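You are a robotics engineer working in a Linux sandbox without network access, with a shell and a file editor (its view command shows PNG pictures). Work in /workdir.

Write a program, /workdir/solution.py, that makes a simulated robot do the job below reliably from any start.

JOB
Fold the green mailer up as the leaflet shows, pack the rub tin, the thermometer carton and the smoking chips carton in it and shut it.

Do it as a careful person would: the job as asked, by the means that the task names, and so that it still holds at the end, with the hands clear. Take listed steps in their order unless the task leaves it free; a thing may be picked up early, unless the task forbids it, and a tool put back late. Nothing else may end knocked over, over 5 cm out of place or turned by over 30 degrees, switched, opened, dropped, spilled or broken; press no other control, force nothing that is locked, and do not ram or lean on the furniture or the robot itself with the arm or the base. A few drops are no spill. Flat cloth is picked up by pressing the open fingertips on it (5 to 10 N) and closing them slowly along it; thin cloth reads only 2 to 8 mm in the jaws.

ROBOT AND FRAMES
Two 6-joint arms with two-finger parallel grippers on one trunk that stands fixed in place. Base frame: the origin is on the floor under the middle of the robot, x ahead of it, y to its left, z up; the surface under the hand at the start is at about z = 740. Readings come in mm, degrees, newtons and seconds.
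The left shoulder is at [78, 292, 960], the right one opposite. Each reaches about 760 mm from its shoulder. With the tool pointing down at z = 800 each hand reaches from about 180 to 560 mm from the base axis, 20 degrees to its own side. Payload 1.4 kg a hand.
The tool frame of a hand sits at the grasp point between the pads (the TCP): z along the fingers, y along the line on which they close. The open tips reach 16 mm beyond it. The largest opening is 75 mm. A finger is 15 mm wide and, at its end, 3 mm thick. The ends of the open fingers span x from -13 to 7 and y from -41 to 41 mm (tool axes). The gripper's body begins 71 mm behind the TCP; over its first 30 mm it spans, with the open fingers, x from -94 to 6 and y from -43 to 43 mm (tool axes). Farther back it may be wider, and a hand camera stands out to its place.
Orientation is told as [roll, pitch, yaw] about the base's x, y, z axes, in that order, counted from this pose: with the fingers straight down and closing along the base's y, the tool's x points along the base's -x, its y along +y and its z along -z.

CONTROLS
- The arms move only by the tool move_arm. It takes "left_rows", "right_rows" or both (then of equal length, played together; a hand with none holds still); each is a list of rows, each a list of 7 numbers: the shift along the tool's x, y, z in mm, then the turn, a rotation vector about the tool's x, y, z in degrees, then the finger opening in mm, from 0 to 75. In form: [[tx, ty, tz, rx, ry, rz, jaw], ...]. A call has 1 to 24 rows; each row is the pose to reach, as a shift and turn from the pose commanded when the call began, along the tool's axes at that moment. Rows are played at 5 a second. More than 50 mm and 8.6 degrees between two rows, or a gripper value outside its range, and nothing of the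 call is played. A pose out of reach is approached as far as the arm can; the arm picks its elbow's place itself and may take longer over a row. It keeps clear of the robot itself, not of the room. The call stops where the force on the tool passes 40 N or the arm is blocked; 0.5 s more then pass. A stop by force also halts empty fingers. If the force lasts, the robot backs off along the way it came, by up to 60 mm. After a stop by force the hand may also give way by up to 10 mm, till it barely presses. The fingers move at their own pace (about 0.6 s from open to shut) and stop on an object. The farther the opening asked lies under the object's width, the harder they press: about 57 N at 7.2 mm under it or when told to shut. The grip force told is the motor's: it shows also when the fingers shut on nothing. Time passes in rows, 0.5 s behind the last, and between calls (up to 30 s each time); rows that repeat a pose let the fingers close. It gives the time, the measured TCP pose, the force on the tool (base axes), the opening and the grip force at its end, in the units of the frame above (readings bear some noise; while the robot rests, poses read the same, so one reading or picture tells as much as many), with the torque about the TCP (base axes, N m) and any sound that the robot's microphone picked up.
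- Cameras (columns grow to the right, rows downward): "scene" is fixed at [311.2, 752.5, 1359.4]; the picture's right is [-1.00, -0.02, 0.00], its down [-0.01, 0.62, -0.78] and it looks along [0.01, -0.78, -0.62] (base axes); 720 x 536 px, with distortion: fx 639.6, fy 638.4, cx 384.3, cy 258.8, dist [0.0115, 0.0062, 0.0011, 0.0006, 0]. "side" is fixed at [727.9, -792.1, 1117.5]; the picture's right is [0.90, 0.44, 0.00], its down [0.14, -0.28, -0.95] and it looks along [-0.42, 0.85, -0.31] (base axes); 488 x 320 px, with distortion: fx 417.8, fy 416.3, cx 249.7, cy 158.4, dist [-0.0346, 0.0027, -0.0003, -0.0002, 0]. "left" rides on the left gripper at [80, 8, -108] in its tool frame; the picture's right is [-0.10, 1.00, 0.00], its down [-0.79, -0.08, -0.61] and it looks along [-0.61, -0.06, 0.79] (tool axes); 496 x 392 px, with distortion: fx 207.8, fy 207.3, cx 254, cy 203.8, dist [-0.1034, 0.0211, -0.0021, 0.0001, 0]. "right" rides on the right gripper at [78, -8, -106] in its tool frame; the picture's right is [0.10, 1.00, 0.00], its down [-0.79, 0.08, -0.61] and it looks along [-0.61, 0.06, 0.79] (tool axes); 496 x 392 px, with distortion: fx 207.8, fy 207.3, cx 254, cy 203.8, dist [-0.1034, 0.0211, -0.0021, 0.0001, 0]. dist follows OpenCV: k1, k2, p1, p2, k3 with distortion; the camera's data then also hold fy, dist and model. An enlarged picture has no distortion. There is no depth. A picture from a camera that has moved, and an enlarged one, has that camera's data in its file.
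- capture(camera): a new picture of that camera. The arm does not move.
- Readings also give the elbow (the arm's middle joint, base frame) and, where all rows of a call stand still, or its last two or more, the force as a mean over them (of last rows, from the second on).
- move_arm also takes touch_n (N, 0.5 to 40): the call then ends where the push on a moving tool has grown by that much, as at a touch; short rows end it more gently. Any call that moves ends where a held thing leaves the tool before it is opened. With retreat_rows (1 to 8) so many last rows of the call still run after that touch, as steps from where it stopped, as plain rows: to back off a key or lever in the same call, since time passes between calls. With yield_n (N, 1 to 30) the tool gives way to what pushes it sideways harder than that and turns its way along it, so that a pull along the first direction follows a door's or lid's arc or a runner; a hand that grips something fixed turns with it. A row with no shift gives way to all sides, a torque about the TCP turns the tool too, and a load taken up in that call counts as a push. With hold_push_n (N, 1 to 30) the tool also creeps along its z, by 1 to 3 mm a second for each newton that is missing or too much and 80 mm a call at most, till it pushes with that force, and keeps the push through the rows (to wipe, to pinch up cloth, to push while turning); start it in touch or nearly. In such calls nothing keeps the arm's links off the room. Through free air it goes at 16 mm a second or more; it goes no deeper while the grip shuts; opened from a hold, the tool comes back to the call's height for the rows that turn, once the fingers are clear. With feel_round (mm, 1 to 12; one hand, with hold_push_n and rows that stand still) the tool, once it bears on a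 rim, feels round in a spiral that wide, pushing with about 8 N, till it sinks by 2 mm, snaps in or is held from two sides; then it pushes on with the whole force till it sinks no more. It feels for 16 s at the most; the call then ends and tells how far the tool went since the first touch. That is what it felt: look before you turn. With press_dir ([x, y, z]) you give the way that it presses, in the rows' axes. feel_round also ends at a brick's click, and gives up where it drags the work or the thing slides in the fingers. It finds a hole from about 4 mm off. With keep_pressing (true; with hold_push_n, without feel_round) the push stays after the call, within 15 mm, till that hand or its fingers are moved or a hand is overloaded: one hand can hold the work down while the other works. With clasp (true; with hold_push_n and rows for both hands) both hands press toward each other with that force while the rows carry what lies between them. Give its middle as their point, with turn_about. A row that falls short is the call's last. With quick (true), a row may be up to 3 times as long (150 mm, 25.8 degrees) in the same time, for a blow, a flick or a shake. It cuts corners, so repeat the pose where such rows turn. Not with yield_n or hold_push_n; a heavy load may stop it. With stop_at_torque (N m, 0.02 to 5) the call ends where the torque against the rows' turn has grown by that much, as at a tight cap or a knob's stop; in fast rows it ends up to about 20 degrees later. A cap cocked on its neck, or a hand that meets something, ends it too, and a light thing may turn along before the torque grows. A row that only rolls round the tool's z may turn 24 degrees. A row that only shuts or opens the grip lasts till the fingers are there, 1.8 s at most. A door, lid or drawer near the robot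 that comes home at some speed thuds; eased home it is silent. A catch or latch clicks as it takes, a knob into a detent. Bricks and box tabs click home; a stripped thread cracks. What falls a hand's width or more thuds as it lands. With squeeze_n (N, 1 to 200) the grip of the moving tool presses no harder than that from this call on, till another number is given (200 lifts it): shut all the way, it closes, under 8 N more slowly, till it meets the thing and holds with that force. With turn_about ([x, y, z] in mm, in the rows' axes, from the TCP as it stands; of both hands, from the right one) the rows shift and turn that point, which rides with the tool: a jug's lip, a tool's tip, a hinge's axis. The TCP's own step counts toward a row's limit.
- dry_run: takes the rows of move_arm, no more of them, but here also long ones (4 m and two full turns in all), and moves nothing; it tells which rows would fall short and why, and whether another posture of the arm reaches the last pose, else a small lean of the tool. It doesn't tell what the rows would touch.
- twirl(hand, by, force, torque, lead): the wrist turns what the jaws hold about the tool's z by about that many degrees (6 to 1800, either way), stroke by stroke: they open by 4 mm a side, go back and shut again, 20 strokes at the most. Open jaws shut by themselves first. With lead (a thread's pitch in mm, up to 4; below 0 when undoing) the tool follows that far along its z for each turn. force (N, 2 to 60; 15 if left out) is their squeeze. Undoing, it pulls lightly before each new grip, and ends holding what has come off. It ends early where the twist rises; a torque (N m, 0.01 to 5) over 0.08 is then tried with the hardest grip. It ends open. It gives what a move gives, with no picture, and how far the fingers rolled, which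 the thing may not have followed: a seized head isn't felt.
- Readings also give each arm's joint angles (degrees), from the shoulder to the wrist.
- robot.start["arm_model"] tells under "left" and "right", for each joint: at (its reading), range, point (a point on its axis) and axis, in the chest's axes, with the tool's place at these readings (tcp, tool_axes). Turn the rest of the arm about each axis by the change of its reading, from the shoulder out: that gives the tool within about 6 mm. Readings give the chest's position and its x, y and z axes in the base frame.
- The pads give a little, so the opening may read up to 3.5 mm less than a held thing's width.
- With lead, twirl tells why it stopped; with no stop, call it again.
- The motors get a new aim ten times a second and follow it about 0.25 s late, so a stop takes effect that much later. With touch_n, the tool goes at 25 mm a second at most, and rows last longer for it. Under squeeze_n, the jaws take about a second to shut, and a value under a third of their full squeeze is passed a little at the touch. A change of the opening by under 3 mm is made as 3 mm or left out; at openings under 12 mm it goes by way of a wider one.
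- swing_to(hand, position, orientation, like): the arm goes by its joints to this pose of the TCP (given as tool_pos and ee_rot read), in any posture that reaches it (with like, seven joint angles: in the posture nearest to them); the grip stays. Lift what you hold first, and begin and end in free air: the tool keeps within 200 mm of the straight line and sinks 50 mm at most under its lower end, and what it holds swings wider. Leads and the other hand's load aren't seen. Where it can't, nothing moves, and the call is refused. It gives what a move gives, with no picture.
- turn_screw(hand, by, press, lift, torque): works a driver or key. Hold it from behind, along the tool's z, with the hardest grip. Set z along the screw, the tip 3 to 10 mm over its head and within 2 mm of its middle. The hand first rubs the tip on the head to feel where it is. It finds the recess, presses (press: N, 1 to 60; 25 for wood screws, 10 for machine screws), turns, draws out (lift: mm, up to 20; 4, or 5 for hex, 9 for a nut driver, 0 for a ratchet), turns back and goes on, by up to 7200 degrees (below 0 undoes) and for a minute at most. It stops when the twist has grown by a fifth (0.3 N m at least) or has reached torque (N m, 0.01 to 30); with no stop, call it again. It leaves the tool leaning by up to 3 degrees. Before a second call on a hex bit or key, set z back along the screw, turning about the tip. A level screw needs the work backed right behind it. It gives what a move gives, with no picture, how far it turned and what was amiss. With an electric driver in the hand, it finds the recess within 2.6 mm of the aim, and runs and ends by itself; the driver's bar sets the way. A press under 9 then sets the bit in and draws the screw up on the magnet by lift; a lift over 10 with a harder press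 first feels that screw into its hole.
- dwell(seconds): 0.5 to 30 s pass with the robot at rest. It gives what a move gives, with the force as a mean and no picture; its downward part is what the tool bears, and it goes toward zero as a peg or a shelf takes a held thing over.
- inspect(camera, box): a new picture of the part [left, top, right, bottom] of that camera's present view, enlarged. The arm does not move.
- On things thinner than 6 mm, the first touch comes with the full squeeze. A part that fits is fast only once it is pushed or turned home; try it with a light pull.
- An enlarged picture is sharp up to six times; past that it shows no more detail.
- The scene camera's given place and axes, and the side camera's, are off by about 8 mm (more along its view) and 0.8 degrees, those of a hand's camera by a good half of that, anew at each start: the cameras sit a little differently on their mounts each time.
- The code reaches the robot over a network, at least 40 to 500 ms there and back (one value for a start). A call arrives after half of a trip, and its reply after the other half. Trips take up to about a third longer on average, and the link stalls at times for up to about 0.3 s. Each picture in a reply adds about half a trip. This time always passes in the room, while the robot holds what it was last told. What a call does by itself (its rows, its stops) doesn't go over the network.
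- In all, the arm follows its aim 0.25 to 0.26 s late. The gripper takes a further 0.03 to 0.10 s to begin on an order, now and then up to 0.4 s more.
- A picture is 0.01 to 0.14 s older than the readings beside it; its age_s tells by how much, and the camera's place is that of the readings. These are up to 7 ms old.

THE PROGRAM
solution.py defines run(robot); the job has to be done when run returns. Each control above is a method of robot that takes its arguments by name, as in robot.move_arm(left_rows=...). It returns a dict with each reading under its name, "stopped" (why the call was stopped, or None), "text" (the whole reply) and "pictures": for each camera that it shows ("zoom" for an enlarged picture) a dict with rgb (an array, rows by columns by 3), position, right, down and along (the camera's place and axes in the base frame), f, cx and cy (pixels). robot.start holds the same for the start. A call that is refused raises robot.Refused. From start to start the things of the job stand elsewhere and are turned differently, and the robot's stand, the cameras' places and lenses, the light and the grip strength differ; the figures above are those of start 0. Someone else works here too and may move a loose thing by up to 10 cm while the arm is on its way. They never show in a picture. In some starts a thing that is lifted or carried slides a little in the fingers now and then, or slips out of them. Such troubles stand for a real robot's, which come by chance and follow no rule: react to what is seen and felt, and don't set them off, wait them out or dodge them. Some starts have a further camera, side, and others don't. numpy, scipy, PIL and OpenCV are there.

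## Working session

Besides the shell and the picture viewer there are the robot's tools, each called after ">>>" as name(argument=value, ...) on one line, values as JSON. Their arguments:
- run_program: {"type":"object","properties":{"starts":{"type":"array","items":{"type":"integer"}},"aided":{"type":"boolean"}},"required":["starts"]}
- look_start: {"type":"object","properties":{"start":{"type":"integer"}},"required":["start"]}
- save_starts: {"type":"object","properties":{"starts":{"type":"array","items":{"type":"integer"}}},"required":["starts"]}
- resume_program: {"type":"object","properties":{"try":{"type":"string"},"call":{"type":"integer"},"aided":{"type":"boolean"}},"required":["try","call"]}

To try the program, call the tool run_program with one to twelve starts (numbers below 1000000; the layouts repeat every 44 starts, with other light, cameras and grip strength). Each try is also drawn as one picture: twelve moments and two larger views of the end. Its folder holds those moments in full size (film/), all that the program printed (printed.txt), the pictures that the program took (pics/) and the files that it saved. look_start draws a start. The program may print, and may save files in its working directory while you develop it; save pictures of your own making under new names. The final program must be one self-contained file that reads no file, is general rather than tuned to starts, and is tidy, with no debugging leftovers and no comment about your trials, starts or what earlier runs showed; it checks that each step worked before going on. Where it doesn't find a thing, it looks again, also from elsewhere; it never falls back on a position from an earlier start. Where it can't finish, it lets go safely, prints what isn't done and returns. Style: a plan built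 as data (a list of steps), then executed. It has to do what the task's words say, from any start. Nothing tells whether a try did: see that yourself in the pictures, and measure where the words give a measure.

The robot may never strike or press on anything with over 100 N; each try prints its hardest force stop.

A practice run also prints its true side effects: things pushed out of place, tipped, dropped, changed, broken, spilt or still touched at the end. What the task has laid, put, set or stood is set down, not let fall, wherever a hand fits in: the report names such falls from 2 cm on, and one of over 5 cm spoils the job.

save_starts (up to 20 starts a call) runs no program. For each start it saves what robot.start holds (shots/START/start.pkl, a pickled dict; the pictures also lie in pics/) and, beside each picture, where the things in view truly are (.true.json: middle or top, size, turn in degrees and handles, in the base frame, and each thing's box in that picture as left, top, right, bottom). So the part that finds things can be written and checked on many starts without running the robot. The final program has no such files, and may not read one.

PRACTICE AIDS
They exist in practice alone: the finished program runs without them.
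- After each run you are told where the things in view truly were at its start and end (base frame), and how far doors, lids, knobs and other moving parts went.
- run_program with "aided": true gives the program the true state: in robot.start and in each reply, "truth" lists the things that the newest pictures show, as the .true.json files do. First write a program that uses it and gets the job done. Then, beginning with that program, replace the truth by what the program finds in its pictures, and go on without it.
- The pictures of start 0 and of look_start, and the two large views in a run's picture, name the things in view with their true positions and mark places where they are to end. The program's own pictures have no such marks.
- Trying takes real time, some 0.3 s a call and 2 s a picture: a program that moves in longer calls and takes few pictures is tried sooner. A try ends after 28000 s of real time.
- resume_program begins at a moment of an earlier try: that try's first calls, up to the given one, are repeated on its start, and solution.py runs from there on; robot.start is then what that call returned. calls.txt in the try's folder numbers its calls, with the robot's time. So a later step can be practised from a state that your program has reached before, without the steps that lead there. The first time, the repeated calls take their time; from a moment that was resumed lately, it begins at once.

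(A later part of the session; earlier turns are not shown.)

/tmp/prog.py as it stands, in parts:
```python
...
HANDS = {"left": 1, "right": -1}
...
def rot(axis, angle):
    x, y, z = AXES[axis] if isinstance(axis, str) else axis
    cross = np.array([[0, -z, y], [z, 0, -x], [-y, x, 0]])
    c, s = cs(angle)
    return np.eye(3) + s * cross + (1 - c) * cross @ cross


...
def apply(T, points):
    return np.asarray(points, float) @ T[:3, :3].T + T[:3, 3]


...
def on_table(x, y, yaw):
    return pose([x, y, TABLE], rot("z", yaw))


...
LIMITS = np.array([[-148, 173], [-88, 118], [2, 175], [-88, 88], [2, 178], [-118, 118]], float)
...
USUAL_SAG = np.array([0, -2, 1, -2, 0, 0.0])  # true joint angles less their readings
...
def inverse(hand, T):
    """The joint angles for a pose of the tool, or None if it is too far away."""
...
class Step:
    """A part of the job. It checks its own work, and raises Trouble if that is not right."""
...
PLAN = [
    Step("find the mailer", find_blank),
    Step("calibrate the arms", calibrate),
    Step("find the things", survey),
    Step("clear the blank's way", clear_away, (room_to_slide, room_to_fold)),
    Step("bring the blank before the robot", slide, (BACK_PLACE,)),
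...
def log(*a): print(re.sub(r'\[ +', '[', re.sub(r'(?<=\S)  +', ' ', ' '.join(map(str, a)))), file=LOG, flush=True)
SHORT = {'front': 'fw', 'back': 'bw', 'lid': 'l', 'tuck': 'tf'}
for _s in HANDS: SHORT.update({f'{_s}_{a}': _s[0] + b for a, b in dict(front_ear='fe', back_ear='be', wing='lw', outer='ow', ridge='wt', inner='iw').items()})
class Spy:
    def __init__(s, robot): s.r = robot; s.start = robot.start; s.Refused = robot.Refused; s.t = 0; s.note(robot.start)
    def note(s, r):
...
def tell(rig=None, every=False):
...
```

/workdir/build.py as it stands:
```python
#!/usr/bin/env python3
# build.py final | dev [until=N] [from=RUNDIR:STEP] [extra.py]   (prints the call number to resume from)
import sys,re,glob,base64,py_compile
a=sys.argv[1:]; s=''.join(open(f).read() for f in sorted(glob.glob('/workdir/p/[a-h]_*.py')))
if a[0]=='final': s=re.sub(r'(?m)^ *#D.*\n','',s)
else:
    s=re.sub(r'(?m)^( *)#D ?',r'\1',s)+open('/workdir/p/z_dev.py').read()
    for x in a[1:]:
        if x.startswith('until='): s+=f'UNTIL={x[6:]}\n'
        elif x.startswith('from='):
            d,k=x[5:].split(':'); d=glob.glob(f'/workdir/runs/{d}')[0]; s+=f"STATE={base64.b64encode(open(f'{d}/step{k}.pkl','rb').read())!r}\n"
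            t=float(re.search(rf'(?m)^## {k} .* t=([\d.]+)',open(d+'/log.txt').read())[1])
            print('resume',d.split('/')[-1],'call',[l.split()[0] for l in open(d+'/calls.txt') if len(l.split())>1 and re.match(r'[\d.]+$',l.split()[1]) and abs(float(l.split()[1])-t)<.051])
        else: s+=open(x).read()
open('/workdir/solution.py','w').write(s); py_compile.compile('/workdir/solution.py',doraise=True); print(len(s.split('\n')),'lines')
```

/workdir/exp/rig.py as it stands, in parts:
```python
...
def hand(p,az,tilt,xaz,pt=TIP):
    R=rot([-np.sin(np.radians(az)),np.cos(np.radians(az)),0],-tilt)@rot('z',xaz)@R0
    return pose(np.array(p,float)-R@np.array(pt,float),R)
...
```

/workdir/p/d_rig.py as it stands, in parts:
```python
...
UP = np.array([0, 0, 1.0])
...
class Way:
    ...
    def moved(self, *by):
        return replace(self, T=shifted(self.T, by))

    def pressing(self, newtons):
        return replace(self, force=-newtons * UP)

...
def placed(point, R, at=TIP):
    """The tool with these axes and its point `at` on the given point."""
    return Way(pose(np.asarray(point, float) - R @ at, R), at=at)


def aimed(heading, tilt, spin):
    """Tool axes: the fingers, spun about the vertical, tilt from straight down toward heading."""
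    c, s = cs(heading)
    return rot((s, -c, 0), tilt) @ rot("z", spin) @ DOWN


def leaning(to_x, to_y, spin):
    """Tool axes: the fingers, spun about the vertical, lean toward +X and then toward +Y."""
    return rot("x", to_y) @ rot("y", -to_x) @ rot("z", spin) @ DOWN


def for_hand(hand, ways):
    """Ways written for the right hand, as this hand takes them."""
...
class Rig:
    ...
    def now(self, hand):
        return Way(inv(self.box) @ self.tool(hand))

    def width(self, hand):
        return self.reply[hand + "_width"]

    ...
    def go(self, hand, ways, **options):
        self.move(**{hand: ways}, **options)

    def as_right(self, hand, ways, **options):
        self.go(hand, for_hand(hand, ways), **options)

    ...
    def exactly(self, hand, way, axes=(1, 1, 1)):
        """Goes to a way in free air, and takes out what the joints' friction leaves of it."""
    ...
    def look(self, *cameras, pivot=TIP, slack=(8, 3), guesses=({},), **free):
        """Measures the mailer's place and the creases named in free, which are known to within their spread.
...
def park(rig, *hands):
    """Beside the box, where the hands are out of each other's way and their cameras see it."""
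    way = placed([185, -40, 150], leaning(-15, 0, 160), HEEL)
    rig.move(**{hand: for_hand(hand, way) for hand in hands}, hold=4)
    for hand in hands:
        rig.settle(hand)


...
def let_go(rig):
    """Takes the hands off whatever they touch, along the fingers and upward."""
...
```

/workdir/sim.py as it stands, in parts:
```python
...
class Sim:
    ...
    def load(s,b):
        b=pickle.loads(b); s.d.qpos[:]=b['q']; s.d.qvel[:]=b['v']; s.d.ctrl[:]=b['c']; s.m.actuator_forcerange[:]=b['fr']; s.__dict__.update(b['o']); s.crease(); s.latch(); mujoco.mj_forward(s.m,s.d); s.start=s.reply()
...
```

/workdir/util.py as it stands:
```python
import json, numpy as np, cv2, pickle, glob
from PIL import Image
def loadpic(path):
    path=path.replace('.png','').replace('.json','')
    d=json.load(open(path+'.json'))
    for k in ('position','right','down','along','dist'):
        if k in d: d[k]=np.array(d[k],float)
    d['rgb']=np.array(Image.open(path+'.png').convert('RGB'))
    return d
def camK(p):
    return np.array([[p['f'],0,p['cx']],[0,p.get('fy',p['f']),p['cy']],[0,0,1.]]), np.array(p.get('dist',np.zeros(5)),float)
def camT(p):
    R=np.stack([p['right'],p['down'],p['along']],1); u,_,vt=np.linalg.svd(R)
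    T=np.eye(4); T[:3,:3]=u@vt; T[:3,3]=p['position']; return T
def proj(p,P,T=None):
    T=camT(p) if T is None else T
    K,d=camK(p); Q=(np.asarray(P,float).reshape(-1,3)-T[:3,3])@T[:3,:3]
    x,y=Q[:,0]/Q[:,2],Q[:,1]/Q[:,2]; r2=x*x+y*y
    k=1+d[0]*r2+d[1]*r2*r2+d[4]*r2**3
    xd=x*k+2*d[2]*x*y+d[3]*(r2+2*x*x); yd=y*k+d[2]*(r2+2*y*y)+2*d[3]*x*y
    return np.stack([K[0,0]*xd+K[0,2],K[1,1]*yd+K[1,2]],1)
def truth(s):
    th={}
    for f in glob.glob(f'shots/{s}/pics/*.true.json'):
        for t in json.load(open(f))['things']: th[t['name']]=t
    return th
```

```bash
cd /workdir && cat p/a_geom.py p/b_model.py; cat x2.py; cat x1.py
```

```text
"""Folds a flat green mailer into a box, packs three small things in it and shuts it.

Lengths are in mm, angles in degrees and forces in N. Most poses are given in the box's frame: its
origin lies on the table under the middle of the box's bottom, X runs along the front wall to the
right and Y from the front wall to the lid. Motions are written for the right hand and mirrored
for the left one.
"""
import re
from dataclasses import dataclass, field, replace
from itertools import product
from typing import Callable, Optional

import cv2
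import numpy as np
from scipy import ndimage
from scipy.optimize import least_squares
from scipy.spatial import cKDTree
from scipy.spatial.transform import Rotation

TABLE = 740.0
HANDS = {"left": 1, "right": -1}
OTHER = {"left": "right", "right": "left"}


class Trouble(Exception):
    """A step did not go as it should."""


# ---------------------------------------------------------------- geometry

DOWN = np.diag([-1.0, 1.0, -1.0])
AXES = dict(zip("xyz", np.eye(3)))


def cs(angle):
    return np.cos(np.radians(angle)), np.sin(np.radians(angle))


def rot(axis, angle):
    x, y, z = AXES[axis] if isinstance(axis, str) else axis
    cross = np.array([[0, -z, y], [z, 0, -x], [-y, x, 0]])
    c, s = cs(angle)
    return np.eye(3) + s * cross + (1 - c) * cross @ cross


def rotvec(R):
    return np.degrees(Rotation.from_matrix(R).as_rotvec())


def pose(position, R):
    T = np.eye(4)
    T[:3, :3], T[:3, 3] = R, position
    return T


def twist(x):
    return pose(x[:3], Rotation.from_rotvec(np.radians(x[3:6])).as_matrix())


def inv(T):
    return pose(-T[:3, 3] @ T[:3, :3], T[:3, :3].T)


def apply(T, points):
    return np.asarray(points, float) @ T[:3, :3].T + T[:3, 3]


def shifted(T, by):
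    return pose(T[:3, 3] + by, T[:3, :3])


def turned(R, about):
    """The turn R about a point."""
    return pose(about - R @ about, R)


def between(A, B, t):
    turn = twist(np.r_[0, 0, 0, t * rotvec(A[:3, :3].T @ B[:3, :3])])
    return pose(A[:3, 3] * (1 - t) + B[:3, 3] * t, A[:3, :3] @ turn[:3, :3])


def apart(A, B):
    """Distance and angle between two poses."""
    return np.linalg.norm(A[:3, 3] - B[:3, 3]), np.linalg.norm(rotvec(A[:3, :3].T @ B[:3, :3]))


def on_table(x, y, yaw):
    return pose([x, y, TABLE], rot("z", yaw))


def yaw_of(T):
    return np.degrees(np.arctan2(T[1, 0], T[0, 0]))


def wrapped(angle, period=360):
    return (angle + period / 2) % period - period / 2


def keyed(t, keys):
    """The columns of a table of key values, read at t in its first column."""
    keys = np.array(keys, float)
    return [np.interp(t, keys[:, 0], column) for column in keys.T[1:]]


# ---------------------------------------------------------------- the arms

LIMITS = np.array([[-148, 173], [-88, 118], [2, 175], [-88, 88], [2, 178], [-118, 118]], float)
STRAIGHT = np.array([0, 0, 90, 90, 90, 0.0])
STIFFNESS = np.array([75, 75, 75, 12, 10, 9.0])  # N m per radian
USUAL_SAG = np.array([0, -2, 1, -2, 0, 0.0])  # true joint angles less their readings


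def chain(hand, q):
    """The tool's pose at the joint angles q, and a point and the axis of each joint."""
    s = HANDS[hand]
    points = np.array([[60, 300 * s, 919], [80, 300 * s, 960], [80, 300 * s, 1224],
                       [325, 300 * s, 1284], [325, 300 * s, 1210], [325, 300 * s, 1210]], float)
    axes = np.array([[0, 0, -s], [0, 1, 0], [0, 1, 0], [0, 1, 0], [s, 0, 0], [0, 0, s]], float)
    T, joints = np.eye(4), []
    for point, axis, angle in zip(points, axes, q - STRAIGHT):
        joints.append((apply(T, point), T[:3, :3] @ axis))
        T = T @ turned(rot(axis, angle), point)
    return T @ pose([281, 300 * s, 1043.7], DOWN), joints


def forward(hand, q):
    return chain(hand, q)[0]


def inverse(hand, T):
    """The joint angles for a pose of the tool, or None if it is too far away."""
    s = HANDS[hand]
    wrist = apply(T, [-44, 0, -166.3]) - [60, 300 * s, 960]
    heading = np.degrees(np.arctan2(wrist[1], wrist[0]))
    out, across, up = T[:3, 2] @ rot("z", heading)
    pitch = np.degrees(np.arctan2(up, out))
    target = np.array([np.hypot(*wrist[:2]) - 20, wrist[2]]) - 74 * np.array(cs(pitch))
    upper, lower, span = 264, np.hypot(245, 60), np.linalg.norm(target)
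    cosine = (upper ** 2 + span ** 2 - lower ** 2) / (2 * upper * span)
    if abs(cosine) > 1:
        return None
    first = np.degrees(np.arctan2(target[1], target[0]) + np.arccos(cosine))
    rest = target - upper * np.array(cs(first))
    second = np.degrees(np.arctan2(rest[1], rest[0]) - np.arctan2(60, 245))
    q = np.array([-s * heading, 90 - first, first - second, wrapped(second - pitch),
                  90 + s * np.degrees(np.arcsin(across)), 0.0])
    q[5] = -s * yaw_of(inv(forward(hand, q)) @ T)
    return q


def joint_room(q):
    """How far the joint nearest to its limit is from it."""
    return -99.0 if q is None else min((q - LIMITS[:, 0]).min(), (LIMITS[:, 1] - q).min())


def read_pose(reply, hand):
    roll, pitch, yaw = reply[hand + "_ee_rot"]
    return pose(reply[hand + "_tool_pos"], rot("z", yaw) @ rot("y", pitch) @ rot("x", roll) @ DOWN)


def read_joints(reply, hand):
    return np.array(reply[hand + "_joint angles"], float)[[0, 1, 3, 4, 5, 6]]


# ---------------------------------------------------------------- the mailer and the things

def mirrored_outline(points):
    return [(-x, y) for x, y in points[::-1]]


def both_halves(points):
    return points + mirrored_outline(points)


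@dataclass
class Panel:
    parent: Optional[str]
    hinge: tuple  # a point on the crease, in the flat blank
    outward: tuple  # the way from the crease into the panel
    outline: list


def make_panels():
    tuck = [(77.7, 222.2), (77.2, 268.4), (75.7, 276), (71.4, 282.7), (65, 287), (57.3, 288.6)]
    panels = {
        "bottom": Panel(None, (), (), both_halves([(93.2, -51.5), (93.2, 51.5)])),
        "front": Panel("bottom", (0, -51.5), (0, -1), both_halves([(90, -123), (90, -51.5)])),
        "back": Panel("bottom", (0, 51.5), (0, 1), both_halves([(90, 51.5), (90, 122.5)])),
        "lid": Panel("back", (0, 122.5), (0, 1), both_halves([(82, 122.5), (82, 222.2)])),
        "tuck": Panel("lid", (0, 222.2), (0, 1), both_halves(tuck)),
    }
    ear = [(90, 55.1), (133.8, 55.1), (137.5, 59), (137.5, 105.5), (112.6, 119.6), (90, 121.3)]
    wing = [(82, 125.2), (96.7, 128.4), (110.4, 134.8), (127.8, 148.7), (144.2, 168.8),
            (144.2, 194.8), (82, 217.3)]
    for side, s in (("right", 1), ("left", -1)):
        for name, parent, outline in (
                ("front_ear", "front", [(x, -y) for x, y in ear[::-1]]),
                ("back_ear", "back", ear),
                ("wing", "lid", wing),
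                ("outer", "bottom", [(93.2, -53), (164.3, -53), (164.3, 53), (93.2, 53)]),
                ("ridge", side + "_outer", [(164.3, -49.2), (171.2, -49), (171.2, 49), (164.3, 49.2)]),
                ("inner", side + "_ridge", [(171.2, -49), (240.5, -45.9), (240.5, 45.9), (171.2, 49)])):
            panels[f"{side}_{name}"] = Panel(parent, (s * outline[0][0], 0), (s, 0),
                                             outline if s > 0 else mirrored_outline(outline))
    return panels


PANELS = make_panels()
BLANK = np.array(both_halves([
    (0.1, -112.6), (4, -113.4), (7.4, -115.6), (9.7, -119), (10.5, -123), (91, -123), (91, -121.3),
    (112.6, -119.6), (137.5, -105.5), (137.5, -59), (133.8, -55.1), (133.8, -53), (165.4, -53),
    (165.4, -49.2), (240.5, -45.9), (240.5, 45.9), (165.4, 49.2), (165.4, 53), (133.8, 53),
    (133.8, 55.1), (137.5, 59), (137.5, 105.5), (112.6, 119.6), (91, 121.3), (91, 123.7),
    (82.8, 123.7), (82.8, 125.4), (96.7, 128.4), (110.4, 134.8), (127.8, 148.7), (144.2, 168.8),
    (144.2, 194.8), (83, 217), (83, 223.7), (77.8, 223.7), (77.2, 268.4), (75.7, 276),
    (71.4, 282.7), (65, 287), (57.3, 288.6)]))
BLANK_RIM = np.c_[BLANK, np.zeros(len(BLANK))]
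BLANK_MIDDLE = np.array([0, 48.0, 0])  # of the smallest circle round the blank


def frames(angles):
    """For each panel, the motion that takes it from the flat blank to its folded place."""
    out = {}
    for name, panel in PANELS.items():
        if panel.parent is None:
            out[name] = np.eye(4)
        else:
            fold = rot((panel.outward[1], -panel.outward[0], 0), angles.get(name, 0))
            out[name] = out[panel.parent] @ turned(fold, np.r_[panel.hinge, 1.5])
    return out


def on_panel(angles, name, x, y, z=0.0):
    """Where a point of the flat blank is at these angles, and its panel's inward normal."""
    F = frames(angles)[name]
    return apply(F, [x, y, z]), F[:3, 2]


def along_outline(outline, step):
    """Evenly spread points of an outline, with their outward normals."""
    points, normals = [], []
    for a, b in zip(outline, np.roll(outline, -1, 0)):
        length = np.linalg.norm(b - a)
        count = max(1, round(length / step))
        points += [a + (b - a) * (i + 0.5) / count for i in range(count)]
        normals += [np.array([b[1] - a[1], a[0] - b[0]]) / length] * count
    return np.array(points), np.array(normals)


@dataclass
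class Thing:
    size: tuple
    hue: float
    hue_spread: float

    def corners(self):
        """Of the thing in its own frame, which lies under its middle with x along it."""
        length, width, height = self.size
        return np.array([[x * length / 2, y * width / 2, z * height]
                         for z in (0, 1) for x, y in ((-1, -1), (1, -1), (1, 1), (-1, 1))])


# In the order of packing: the narrowest goes lowest, where the fingers have least room.
THINGS = {
    "thermometer carton": Thing((125, 42, 16), hue=215, hue_spread=22),
    "smoking chips carton": Thing((105, 54, 16), hue=45, hue_spread=12),
    "rub tin": Thing((95, 56, 16), hue=2, hue_spread=13),
}


def pinch2(rig, s=1, sq=8, X=110, side=-8, mid=.1, N=28, regrip=0, top=17, spin=0):
    outer, inner = np.array([6.5, -37.5 * s, 16]), np.array([6.5, 39 * s, 16])
    def R(t): return aimed(90 * s, t, 180)@rot('y',side)@rot('z',-spin*s)
    def over(height): return placed([X, 122.5 * s, height], R(-3), outer)
    def rolled(tilt, newtons=N, mid=0): return replace(placed(apply(over(0).T,inner)*[1,1,0]+[0,0,5.5], R(tilt), inner).pressing(newtons),at=inner+(outer-inner)*mid)
    o=[]; name='bw' if s>0 else 'fw'; e='be' if s>0 else 'fe'
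    def note(l): o.append(f"{l}:{rig.width('left'):.0f},{rig.width('right'):.0f}/{TRUTH[name]:.0f}/{TRUTH['l'+e]:.0f},{TRUTH['r'+e]:.0f}")
    rig.both([over(70), over(14)], jaw=75, hold=3)
    rig.look(*HANDS, pivot=outer, slack=(10, 3), **{'back' if s>0 else 'front':2})
    for h in HANDS: rig.exactly(h, for_hand(h,over(8)), axes=(1, 1, 0))
    rig.both([rolled(-3, n, .5) for n in (0, 4, 12)], step=4, hold=1)
    tilt={h:np.degrees(np.arcsin(s * rig.now(h).T[1, 2]/np.cos(np.radians(side)))) for h in HANDS}; level=dict(tilt)
    def roll(hands,by,**k):
        rig.move(**{h:for_hand(h,[rolled(tilt[h]+t) for t in by]) for h in hands},hold=1,**k)
        for h in hands: tilt[h]+=by[-1]
    def close(hands):
        rig.move(**{h:for_hand(h,rolled(level[h],N,mid)) for h in hands},step=10,hold=2)
        rig.move(**{h:rig.goal[h] for h in hands},jaw=45,squeeze_n=sq,hold=3); tilt.update({h:level[h] for h in hands})
    close(HANDS); note('c')
    roll(HANDS,(2,4,6)); note(6)
    if regrip:
        for h in HANDS:
            rig.go(h,rig.goal[h],jaw=75,hold=2); note('open'); close([h]); note('re'); roll([h],(1,2)); note(2)
    for a in range(6,top,9):
        roll(HANDS,(3,6,9)); note(a+9)
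        if max(map(rig.width,HANDS))<60: break
    rig.move(**{h:for_hand(h,rolled(tilt[h],6)) for h in HANDS},jaw=75,hold=1)
    rig.move(**{h:for_hand(h,rolled(tilt[h]-4,0).moved(5,-12*s,25)) for h in HANDS},step=15,hold=3)
    return ' '.join(o)+f" -> {TRUTH[name]:.1f}"
VARS=[dict(top=15,side=0,sq=6),dict(top=15,side=0,spin=-9,sq=6),dict(top=15,side=-4,spin=-12,sq=6),dict(top=15,side=3,spin=0,X=113,sq=6),dict(top=15,side=0,spin=-4.3,sq=6,regrip=1),dict(top=15,side=0,spin=-9,sq=10,mid=0),dict(top=51,side=0,spin=-9,sq=8)]
def pinch_x(rig):
    park(rig, *HANDS); rig.look(*HANDS, back=6, lid=2)
    for v in VARS:
        if v.get('s')==-1 and 'front' not in rig.angles: rig.angles['back']=TRUTH['bw']; park(rig,*HANDS); slide(rig,FRONT_PLACE); park(rig,*HANDS)
        try: log(v, pinch2(rig, **v))
        except Trouble as e: log(v,e); let_go(rig)
    park(rig,*HANDS)
PLAN[6] = Step('x', pinch_x, (), 1)
def every(): return '{' + ' '.join(f'{n}={TRUTH[n]:.1f}' for n in TRUTH if n in ('fw','bw') or n[0]=='l' and n not in ('l','llw') and len(n)<4) + '}'
def tr(rig,label,hand):
    w = rig.goal[hand]; p = apply(rig.now(hand).T, w.at); F = np.array(rig.reply.get(hand + '_mean force', rig.reply[hand + '_wrist_force'])) @ rig.box[:3, :3]
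    log(label, ints(p), 'e', ints(p - apply(w.T, w.at)), 'F', ints(F), f"w{rig.width(hand):.1f}/{rig.jaw[hand]:.1f} g{rig.reply[hand+'_gripper_force']:.0f}", every())
def roll_x(rig, hand):
    holder = OTHER[hand]; done = {f'{hand}_outer': 90, f'{hand}_ridge': 82, f'{hand}_inner': 98}
    park(rig, *HANDS); rig.look(*HANDS, front=4, back=4, lid=3)
    clamp_front(rig, holder, 14)
    rig.look(hand, slack=(6, 3), front=2, back=2)
    get_under_side(rig, hand, -50)
    for start, end in ((1, 12), (13, 21), (22, 24), (25, 26), (27,27), (28, 28), (29,29), (30, 30)):
        rig.as_right(hand, [rolling(third / 3) for third in range(start, end + 1)], step=14, hold=1)
        tr(rig, f"roll {end / 3:.1f}", hand)
    rig.robot.inspect(camera=hand, box=[150,120,350,280]); rig.robot.capture(camera='scene')
    here = replace(rig.now(hand), at=rig.goal[hand].at)
    rig.go(hand, here, hold=2); tr(rig, 'relax', hand)
    for n in (8, 16, 28):
        rig.go(hand, here, jaw=0, squeeze_n=n, hold=4); tr(rig, f'sq {n}', hand)
    rig.go(hand, here, jaw=0, squeeze_n=8, hold=4); tr(rig, f'sq 8', hand)
    for n in (6, 12, 18):
        rig.go(hand, here.pressing(n), step=5, hold=2); tr(rig, f'down {n}', hand)
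    rig.go(hand, here, jaw=40, hold=2); tr(rig, 'open', hand)
    rig.go(hand, here.moved(0, -30, 90)); tr(rig, 'off', hand)
PLAN[15] = Step('x', roll_x, ('left',), 1)
```

```bash
cd /workdir && cat p/z_dev.py penv.py rv.py; cat > tmp12.py <<'E'
exec(open('penv.py').read())
import pickle
def room(hand,box,way):
    T=box@way.T; q=inverse(hand,T)
    if q is None: return 'far'
    q=q-USUAL_SAG; r=np.minimum(q-LIMITS[:,0],LIMITS[:,1]-q); return f'{r.min():.0f}J{r.argmin()+1}'
for spin in (90,-90):
  for bx in (260,300,330,350,376):
    box=on_table(bx,0,-90)
    print(spin,bx,[room('right',box,placed([69,182,5],aimed(0,t,spin),np.array([.5,39*np.sign(aimed(0,0,spin)[0,1])*-1,16]))) for t in (-3,0,10,20,30,36)], 'cam', np.round(aimed(0,0,spin)[:,0]))
E
python3 tmp12.py; grep -h "^## 6" runs/048_start*/log.txt | cut -c1-200
```

```text
# ================= development only
import pickle, base64, re, time, traceback
np.set_printoptions(precision=1, suppress=True, linewidth=250)
LOG = open('log.txt', 'a'); TRUTH = {}; SHOWN = {}
def log(*a): print(re.sub(r'\[ +', '[', re.sub(r'(?<=\S)  +', ' ', ' '.join(map(str, a)))), file=LOG, flush=True)
SHORT = {'front': 'fw', 'back': 'bw', 'lid': 'l', 'tuck': 'tf'}
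for _s in HANDS: SHORT.update({f'{_s}_{a}': _s[0] + b for a, b in dict(front_ear='fe', back_ear='be', wing='lw', outer='ow', ridge='wt', inner='iw').items()})
class Spy:
    def __init__(s, robot): s.r = robot; s.start = robot.start; s.Refused = robot.Refused; s.t = 0; s.note(robot.start)
    def note(s, r):
        th = r.get('truth', []); th = th['things'] if isinstance(th, dict) else th; s.t = r.get('time', s.t)
        for t in th:
            if 'now' in t: TRUTH[''.join(w[0] for w in t['name'].split()[2:])] = t['now']
            else: TRUTH[t['name']] = t
        for l in r.get('text', '').split('\n'):
            if any(t in l for t in ('click', 'thud', 'sound', 'heard')): log('   >>', l[:100])
        return r
    def __getattr__(s, n): return lambda **k: s.note(getattr(s.r, n)(**k))
def tell(rig=None, every=False):
    A = {n: v for n, v in TRUTH.items() if not isinstance(v, dict)}; m = TRUTH.get('green mailer')
    if m: A = dict(x=m['centre'][0], y=m['centre'][1], yaw=m['yaw'], tilt=m['tilt'], **A)
    o = [n for n in A if abs(A[n] - (0 if every else SHOWN.get(n, 0))) > 1.5]; SHOWN.update({n: A[n] for n in o})
    for n in THINGS:
        t = TRUTH.get(n)
        if t:
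            v = [*map(int, t['centre']), int(t['yaw']), int(t['tilt'])]
            if np.abs(np.subtract(v, SHOWN.get(n, 0))).max() > 2.5: SHOWN[n] = v; A[n[:3]] = v; o.append(n[:3])
    return '{' + ' '.join(f'{n}={A[n]:.0f}' if np.ndim(A[n]) == 0 else f'{n}={",".join(map(str, A[n]))}' for n in o) + '}'
def ints(v): return ','.join(str(int(round(x))) for x in v)
def trace(rig, label, *hands):
    o = ''
    for h in hands:
        w = rig.goal[h]; p = apply(rig.now(h).T, w.at); F = np.array(rig.reply.get(h + '_mean force', rig.reply[h + '_wrist_force'])) @ rig.box[:3, :3]
        o += f" {h[0]} {ints(p)} e {ints(p - apply(w.T, w.at))} F {ints(F)} w{rig.width(h):.0f}"
    log('  ' + label + o, tell())
def seen(rig, cameras, views, fit, free):
    m = TRUTH.get('green mailer'); e = ''
    if m: e = ints([*(fit.box[:2, 3] - m['centre'][:2]), wrapped(yaw_of(fit.box) - m['yaw'])])
    A = ' '.join(f"{SHORT[n]}={fit.angles[n]:.0f}" + (f"!{TRUTH[SHORT[n]]:.0f}" if abs(TRUTH.get(SHORT[n], fit.angles[n]) - fit.angles[n]) > 3.5 else '') for n in free)
    D = ' '.join(ints(apply(D, v.pivot) - v.pivot) for D, v in zip(fit.camera_moves, views))
    log('  look', ''.join(c[0] for c in cameras) if not isinstance(cameras, str) else cameras, f"{fit.matched}/{fit.missed} e {e} d {D} {A}", tell())
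def thing_error(n, P): return ints([*(P[:2, 3] - TRUTH[n]['centre'][:2]), wrapped(yaw_of(P) - TRUTH[n]['yaw'], 180)]) if n in TRUTH else ints(P[:2, 3])
def seen_things(rig, names): log('  things', *[f"{n[:3]} {thing_error(n, rig.things[n])}" for n in names], tell())
def begin(rig, step):
    k = PLAN.index(step); st = {n: v for n, v in rig.__dict__.items() if n not in ('robot', 'reply', 'goal')}
    st['goal'] = {h: dict(w.__dict__) for h, w in rig.goal.items()}; st['step'] = k
    import os
    name = f'step{k}'
    while os.path.exists(name + '.pkl'): name += 'r'
    pickle.dump(st, open(name + '.pkl', 'wb')); log(f'## {name[4:]} {step.name} t={rig.robot.t}', tell())
STATE = None; UNTIL = 99
def run(robot):
    rig = Rig.__new__(Rig); spy = Spy(robot); first = 0
    if STATE:
        st = pickle.loads(base64.b64decode(STATE)); first = st.pop('step'); rig.__dict__.update(st); rig.goal = {h: Way(**w) for h, w in st['goal'].items()}; rig.robot = spy; rig.reply = robot.start
    else: rig.__init__(spy)
    try:
        for step in PLAN[first:UNTIL + 1]:
            if carry_out(rig, step) is not None: log('FAILED', step.name, tell(every=True)); return
        if UNTIL + 1 < len(PLAN): begin(rig, PLAN[UNTIL + 1])
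        log('END', spy.t, tell(every=True))
    except Exception: log('CRASH', traceback.format_exc()[-900:])
import glob,re,json,time,pickle,sys
def source(dev=True,files=None):
    s=''.join(open(f).read() for f in sorted(glob.glob('/workdir/p/[a-h]_*.py')))
    return re.sub(r'(?m)^(\s*)#D ?',r'\1',s) if dev else re.sub(r'(?m)^ *#D.*\n','',s)
exec(compile(source(False),'prog','exec'))
np.set_printoptions(precision=1,suppress=True,linewidth=200)
from util import loadpic,truth
# offline views from a real run: rigof(dir,step), viewof(rig,dir,'319_right'), draw(view,box,angles,move)
from penv import *
class R0: pass
def rigof(d,step):
    r=R0(); r.__dict__.update(pickle.load(open(f'{d}/step{step}.pkl','rb'))); r.m0=pickle.load(open(f'{d}/step0.pkl','rb'))['mount']; return r
def viewof(r,d,name):
    p=loadpic(f'{d}/pics/{name}'); cam=name.split('_')[1]
    if cam not in HANDS: return View(p,r.fixed[cam],r.fixed_slack[cam],r.box[:3,3],False)
    T=forward(cam,inverse(cam,told_pose(p)@inv(r.m0[cam]))+r.sag[cam]); return View(p,T@r.mount[cam],(2.5,.8),apply(T,TIP),True)
def draw(v,box,angles,move=np.eye(4),k=2):
    im=cv2.resize(v.rgb,None,fx=k,fy=k,interpolation=cv2.INTER_CUBIC); T=inv(box)@move@v.T
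    index,points,pixels,out,w=silhouette(v,T,frames(angles)); e,f=v.nearest_edge(pixels,out,4)
    for p,ok in zip(pixels,f&(np.abs(e)<1.3)): cv2.circle(im,tuple(np.int32(np.round((p+.5)*k-.5))),1,(0,0,255) if ok else (255,0,0),-1)
    return im
90 260 ['37J4', '35J4', '25J4', '12J4', 'far', 'far'] cam [-0. -1.  0.]
90 300 ['28J4', '25J4', '12J4', 'far', 'far', 'far'] cam [-0. -1.  0.]
90 330 ['16J4', '11J4', 'far', 'far', 'far', 'far'] cam [-0. -1.  0.]
90 350 ['far', 'far', 'far', 'far', 'far', 'far'] cam [-0. -1.  0.]
90 376 ['far', 'far', 'far', 'far', 'far', 'far'] cam [-0. -1.  0.]
-90 260 ['-34J6', '-32J6', '-28J6', '-23J6', '-17J6', '-14J6'] cam [-0.  1.  0.]
-90 300 ['-36J6', '-35J6', '-31J6', '-26J6', '-21J6', '-17J6'] cam [-0.  1.  0.]
-90 330 ['-38J6', '-37J6', '-33J6', '-28J6', '-23J6', 'far'] cam [-0.  1.  0.]
-90 350 ['-39J6', '-38J6', '-34J6', '-29J6', 'far', 'far'] cam [-0.  1.  0.]
-90 376 ['-40J6', '-39J6', '-35J6', '-31J6', 'far', 'far'] cam [-0.  1.  0.]
## 6 start the back wall t=125.2 {}
## 6 start the back wall t=125.5 {}
## 6 start the back wall t=195.8 {}
## 6 start the back wall t=277.0 {}
## 6r start the back wall t=486.3 {}
## 6rr start the back wall t=697.1 {}
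```

```bash
cd /workdir && cat > tmp12.py <<'E'
exec(open('penv.py').read())
import pickle
for s in (0,2,16,23):
    st=pickle.load(open(f'runs/048_start{s}/step6.pkl','rb')); print(s,st['box'][:2,3],st['free_from'],st['free_to'])
def room(hand,box,way):
    T=box@way.T; q=inverse(hand,T)
    if q is None: return 'far'
    q=q-USUAL_SAG; r=np.minimum(q-LIMITS[:,0],LIMITS[:,1]-q); return f'{r.min():.0f}J{r.argmin()+1}'
for name,X,Y in (('back ear',62,82),('front ear',62,-82),('wing',69,182)):
 for lean in (0,10,20,30):
  for bx in (300,340,376):
    box=on_table(bx,0,-90)
    print(name,lean,bx,[room('right',box,placed([X,Y,5],rot('y',-t)@leaning(0,lean,90),np.array([6.5,39*np.sign(aimed(0,0,90)[0,1])*-1,16]))) for t in (-3,10,20,30,36)])
print(aimed(0,0,90),leaning(20,0,90)[:,2])
E
python3 tmp12.py
```

```text
0 [308.   -1.5] 270.0 632.1263441064659
2 [375.6  -4.2] 358.266237873474 800.2697664920199
16 [379.8   1.6] 360.0 831.0946777440645
23 [362.6  -2.4] 286.55279295205725 682.5575803037304
back ear 0 300 ['46J4', '33J4', '22J4', '8J4', '-3J4']
back ear 0 340 ['39J4', '27J4', '14J4', '-5J4', 'far']
back ear 0 376 ['32J4', '18J4', '-2J4', 'far', 'far']
back ear 10 300 ['60J4', '47J4', '35J4', '22J4', '13J4']
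back ear 10 340 ['55J4', '42J4', '30J4', '16J4', '6J4']
back ear 10 376 ['49J4', '36J4', '24J4', '7J4', 'far']
back ear 20 300 ['59J3', '60J4', '48J4', '35J4', '26J4']
back ear 20 340 ['69J3', '57J4', '46J4', '33J4', '24J4']
back ear 20 376 ['66J4', '53J4', '42J4', '29J4', '19J4']
back ear 30 300 ['48J3', '58J3', '54J5', '47J5', '41J4']
back ear 30 340 ['57J3', '63J5', '55J5', '47J5', '40J4']
back ear 30 376 ['66J3', '64J5', '55J5', '47J4', '39J4']
front ear 0 300 ['43J3', '50J4', '37J4', '25J4', '17J4']
front ear 0 340 ['51J3', '47J4', '35J4', '22J4', '14J4']
front ear 0 376 ['58J4', '44J4', '32J4', '20J4', '11J4']
front ear 10 300 ['35J3', '48J3', '44J4', '30J4', '22J4']
front ear 10 340 ['42J3', '54J3', '43J4', '30J4', '21J4']
front ear 10 376 ['49J3', '54J4', '42J4', '28J4', '20J4']
front ear 20 300 ['28J3', '41J3', '49J4', '35J4', '27J4']
front ear 20 340 ['34J3', '46J3', '51J4', '37J4', '28J4']
front ear 20 376 ['40J3', '52J3', '51J4', '37J4', '28J4']
front ear 30 300 ['23J3', '36J3', '47J3', '40J4', '31J4']
front ear 30 340 ['27J3', '40J3', '50J3', '44J4', '35J4']
front ear 30 376 ['32J3', '44J3', '53J5', '46J4', '37J4']
wing 0 300 ['26J4', '9J4', 'far', 'far', 'far']
wing 0 340 ['far', 'far', 'far', 'far', 'far']
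wing 0 376 ['far', 'far', 'far', 'far', 'far']
wing 10 300 ['46J4', '33J4', '20J4', 'far', 'far']
wing 10 340 ['36J4', '20J4', 'far', 'far', 'far']
wing 10 376 ['16J3', 'far', 'far', 'far', 'far']
wing 20 300 ['63J4', '51J4', '40J4', '27J4', '16J4']
wing 20 340 ['56J4', '44J4', '32J4', '14J4', 'far']
wing 20 376 ['49J4', '35J4', 'far', 'far', 'far']
wing 30 300 ['71J3', '65J5', '56J5', '47J4', '39J4']
wing 30 340 ['69J2', '63J4', '54J4', '42J4', '34J4']
wing 30 376 ['63J2', '58J4', '48J4', '35J4', '23J4']
[[-0. -1.  0.]
 [-1.  0.  0.]
 [ 0.  0. -1.]] [ 0.3  0.  -0.9]
```

```bash
cd /workdir && cat > x3.py <<'E'
def pinch3(rig, hand, edge, name, heading=0, lean=15, spin=6, sq=6, top=33, per=3, N=20, mid=.15):
    """heading 0: edge faces +X; -90: edge faces the robot"""
    c = 6.5 if lean >= 0 else -5.5; sg = 1 if lean >= 0 else -1
    Z = rot('z', heading); u = Z[:, 0]
    outer, inner = np.array([c, -37.5, 16]), np.array([c, 39, 16])
    def R(t): return Z @ rot('y', -t) @ leaning(0, lean, 90) @ rot('z', sg * spin)
    def over(height): return placed(np.r_[edge, height] + 2.5 * u, R(-3), outer)
    foot = apply(over(0).T, inner) * [1, 1, 0] + [0, 0, 5.0]
    def rolled(t, n=N, mid=0): return replace(placed(foot, R(t), inner).pressing(n), at=inner + (outer - inner) * mid)
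    o = []; key = hand[0] + name if name != 'fw' else name
    def note(l): o.append(f"{l}:{rig.width(hand):.0f}/{TRUTH[key]:.0f}")
    rig.as_right(hand, [over(70), over(14)], jaw=75, hold=3)
    rig.look(hand, pivot=outer * [1, -HANDS[hand], 1], slack=(10, 3))
    rig.exactly(hand, for_hand(hand, over(8)), axes=(1, 1, 0))
    rig.as_right(hand, [rolled(-3, n, .5) for n in (0, 4, 12)], step=4, hold=1)
    T = for_hand(hand, rig.now(hand)).T; a, b = apply(T, [outer, inner]); a0, b0 = apply(rolled(0).T, [outer, inner])
    level = np.degrees(np.arcsin((a - b)[2] / 76.5) - np.arcsin((a0 - b0)[2] / 76.5)); o.append(f'level {level:.1f} ({(a0-b0)[2]:.1f})')
    rig.as_right(hand, rolled(level, N, mid), step=10, hold=2)
    rig.go(hand, rig.goal[hand], jaw=50, squeeze_n=sq, hold=3); note('c')
    tilts = np.arange(per, top + 1, per)
    for part in np.array_split(tilts, 3 if per < 5 else 1):
        rig.as_right(hand, [rolled(level + t) for t in part], hold=1, turn=8.4); note(part[-1]); t = part[-1]
        if rig.width(hand) < 60: break
    rig.as_right(hand, rolled(level + t, 6), jaw=75, hold=1)
    rig.as_right(hand, rolled(level + t - 4, 0).moved(*(10 * u + 25 * UP)), step=15, hold=3)
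    park(rig, hand)
    return ' '.join(o) + f" -> {TRUTH[key]:.1f} {tell()}"
VARS=[('right',(137.5,82),'be',dict()),('left',(137.5,82),'be',dict(spin=0,per=8)),
      ('right',(137.5,-82),'fe',dict(lean=-8,top=27)),('left',(137.5,-82),'fe',dict(lean=-8,top=27,sq=11)),
      ('right',(144.2,182),'lw',dict(lean=30,top=30)),('left',(144.2,182),'lw',dict(lean=30,top=30,spin=0,sq=10)),
      ('right',(50,-123),'fw',dict(heading=-90,lean=-8,top=27,sq=8,N=28,mid=.1))]
def pinch_x(rig):
    park(rig, *HANDS); rig.look(*HANDS, back=6, lid=2)
    for h,e,n,v in VARS:
        try: log(h[0],n,v, pinch3(rig, h,e,n, **v))
        except Trouble as e: log(v,e); let_go(rig)
    park(rig,*HANDS)
PLAN[6] = Step('x', pinch_x, (), 1)
E
cat > tmp12.py <<'E'
exec(open('penv.py').read())
for lean,c,sg in ((15,6.5,1),(-8,-5.5,-1)):
    R=leaning(0,lean,90)@rot('z',sg*6)
    print([np.round(R@np.array([x,y,16]),1) for x in (6.5,-5.5) for y in (-37.5,39)])
E
python3 tmp12.py; ./build.py dev until=6 from=048_start23:6 x3.py
```

```text
[array([ 36.6,  -5.9, -18.1]), array([-39.5,   1.8, -16.1]), array([ 37.9,   5.6, -15.1]), array([-38.2,  13.4, -13. ])]
[array([ 38. ,  -4.7, -15.5]), array([-38.1, -12.7, -14.4]), array([ 36.7,   7.1, -17.2]), array([-39.4,  -0.8, -16. ])]
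resume 048_start23 call ['184']
2157 lines
```

>>> resume_program(try="048_start23", call=184, aided=true)

```text
start 23: the program ran to its end; ended at 495 s after 88 calls; force stops 0; side effects: none; picture: runs/057_start23/film.png
truly, at the start (base frame, mm): green mailer middle [471.0, -160.0, 741.0], turned 88.0 degrees; rub tin middle [510.0, 183.0, 748.0], turned -180.0 degrees; green mailer inside top [467.0, -160.0, 743.0], turned 88.0 degrees; thermometer carton middle [344.0, -421.0, 748.0], turned 145.0 degrees; smoking chips carton middle [377.0, 250.0, 748.0], turned -25.0 degrees; green mailer back wall middle [384.0, -158.0, 741.0], turned to -0.0 degrees (shut 90.0, open 0.0); green mailer lid middle [299.0, -155.0, 741.0], turned to -0.0 degrees (shut 90.0, open 0.0); green mailer left lid wing middle [296.0, -263.0, 741.0], turned to 0.0 degrees (shut 90.0, open 0.0); green mailer left back ear middle [382.0, -270.0, 741.0], turned to 0.0 degrees (shut 90.0, open 0.0); green mailer tuck flap middle [217.0, -152.0, 741.0], turned to -0.0 degrees (shut 90.0, open 0.0); green mailer right lid wing middle [303.0, -47.0, 741.0], turned to 0.0 degrees (shut 90.0, open 0.0); green mailer right back ear middle [389.0, -45.0, 741.0], turned to 0.0 degrees (shut 90.0, open 0.0); green mailer left outer wall middle [467.0, -289.0, 741.0], turned to -0.0 degrees (shut 90.0, open 0.0); green mailer right inner wall middle [478.0, 45.0, 741.0], turned to -0.0 degrees (shut 90.0, open 0.0); green mailer right wall top middle [477.0, 7.0, 741.0], turned to -0.0 degrees (shut 90.0, open 0.0); green mailer left wall top middle [466.0, -328.0, 741.0], turned to -0.0 degrees (shut 90.0, open 0.0)
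truly, at the end (base frame, mm): green mailer middle [357.0, -10.0, 742.0], turned -88.0 degrees; rub tin middle [469.0, 394.0, 748.0], turned 179.0 degrees; green mailer inside top [361.0, -10.0, 743.0], turned -88.0 degrees; thermometer carton middle [344.0, -421.0, 748.0], turned 145.0 degrees; smoking chips carton middle [366.0, 372.0, 748.0], turned -91.0 degrees; green mailer left wall top middle [351.0, 157.0, 742.0], turned to 0.1 degrees (shut 90.0, open 0.0); green mailer left inner wall middle [349.0, 195.0, 742.0], turned to -0.0 degrees (shut 90.0, open 0.0); green mailer right wall top middle [364.0, -178.0, 742.0], turned to 0.1 degrees (shut 90.0, open 0.0); green mailer right inner wall middle [365.0, -216.0, 742.0], turned to -0.0 degrees (shut 90.0, open 0.0); green mailer left outer wall middle [352.0, 119.0, 742.0], turned to 0.0 degrees (shut 90.0, open 0.0); green mailer right outer wall middle [362.0, -139.0, 742.0], turned to -0.0 degrees (shut 90.0, open 0.0); green mailer left front ear middle [268.0, 99.0, 746.0], turned to 11.4 degrees (shut 90.0, open 0.0); green mailer right front ear middle [276.0, -126.0, 747.0], turned to 12.9 degrees (shut 90.0, open 0.0); green mailer left back ear middle [439.0, 104.0, 749.0], turned to 18.5 degrees (shut 90.0, open 0.0); green mailer right back ear middle [447.0, -119.0, 746.0], turned to 10.6 degrees (shut 90.0, open 0.0); green mailer front wall middle [271.0, -14.0, 742.0], turned to 0.0 degrees (shut 90.0, open 0.0)
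truly, parts that move: green mailer back wall turns from 90 (shut) to 0 (open) degrees: -0 at the start, -0 to -0 on the way, -0 at the end; green mailer lid turns from 90 (shut) to 0 (open) degrees: -0 at the start, -0 to -0 on the way, 0 at the end; green mailer left lid wing turns from 90 (shut) to 0 (open) degrees: 0 at the start, 0 to 31.1 on the way, 10.4 at the end; green mailer left back ear turns from 90 (shut) to 0 (open) degrees: 0 at the start, 0 to 44.3 on the way, 18.5 at the end; green mailer tuck flap turns from 90 (shut) to 0 (open) degrees: -0 at the start, -0 to 0.1 on the way, 0.1 at the end; green mailer right lid wing turns from 90 (shut) to 0 (open) degrees: 0 at the start, 0 to 29.2 on the way, 9 at the end; green mailer right back ear turns from 90 (shut) to 0 (open) degrees: 0 at the start, 0 to 29.1 on the way, 10.6 at the end; green mailer left outer wall turns from 90 (shut) to 0 (open) degrees: -0 at the start, -0 to 0.1 on the way, 0 at the end
```

```bash
cd /workdir && cut -c1-260 runs/057_start23/log.txt
```

```text
## 6 x t=277.0 {x=362 y=-7 yaw=-88 the=344,-421,748,145,0 smo=366,372,748,-91,0 rub=469,394,748,179,0}
  look lr 945/69 e 0,4,1 d 0,1,2 0,-1,2 bw=0 l=-1 {}
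  look r 264/8 e 1,4,2 d 0,0,-3 {}
r be {} level -2.4 (-2.1) c:69/0 12:69/14 24:60/29 -> 10.6 {rbe=11}
  look l 238/30 e 0,5,1 d 0,0,-1 {}
l be {'spin': 0, 'per': 8} level -2.3 (0.0) c:72/0 32:59/44 -> 18.5 {lbe=18}
  look r 301/55 e -1,5,1 d 0,0,-2 {}
r fe {'lean': -8, 'top': 27} level -2.4 (-1.1) c:72/-0 9:70/12 18:68/24 27:62/36 -> 12.9 {x=360 rfe=13}
  look l 275/97 e -2,4,1 d 0,0,0 {}
l fe {'lean': -8, 'top': 27, 'sq': 11} level -2.2 (-1.1) c:71/0 9:68/12 18:62/24 27:50/11 -> 11.4 {lfe=11}
  look r 173/12 e 3,3,1 d 0,0,-3 {}
r lw {'lean': 30, 'top': 30} level -1.3 (-4.0) c:72/0 12:66/10 21:63/20 30:62/29 -> 9.0 {y=-9 rlw=9}
  look l 147/31 e 1,4,1 d 0,0,0 {}
l lw {'lean': 30, 'top': 30, 'spin': 0, 'sq': 10} level -2.0 (-0.0) c:72/0 12:71/13 21:68/23 30:61/31 -> 10.4 {x=357 llw=10}
{'heading': -90, 'lean': -8, 'top': 27, 'sq': 8, 'N': 28, 'mid': 0.1} the right arm does not reach [273. -53. 829.]
## 7 slide the blank on t=494.5 {}
END 494.5 {x=357 y=-10 yaw=-88 rfe=13 lfe=11 lbe=18 rbe=11 rlw=9 llw=10}
```

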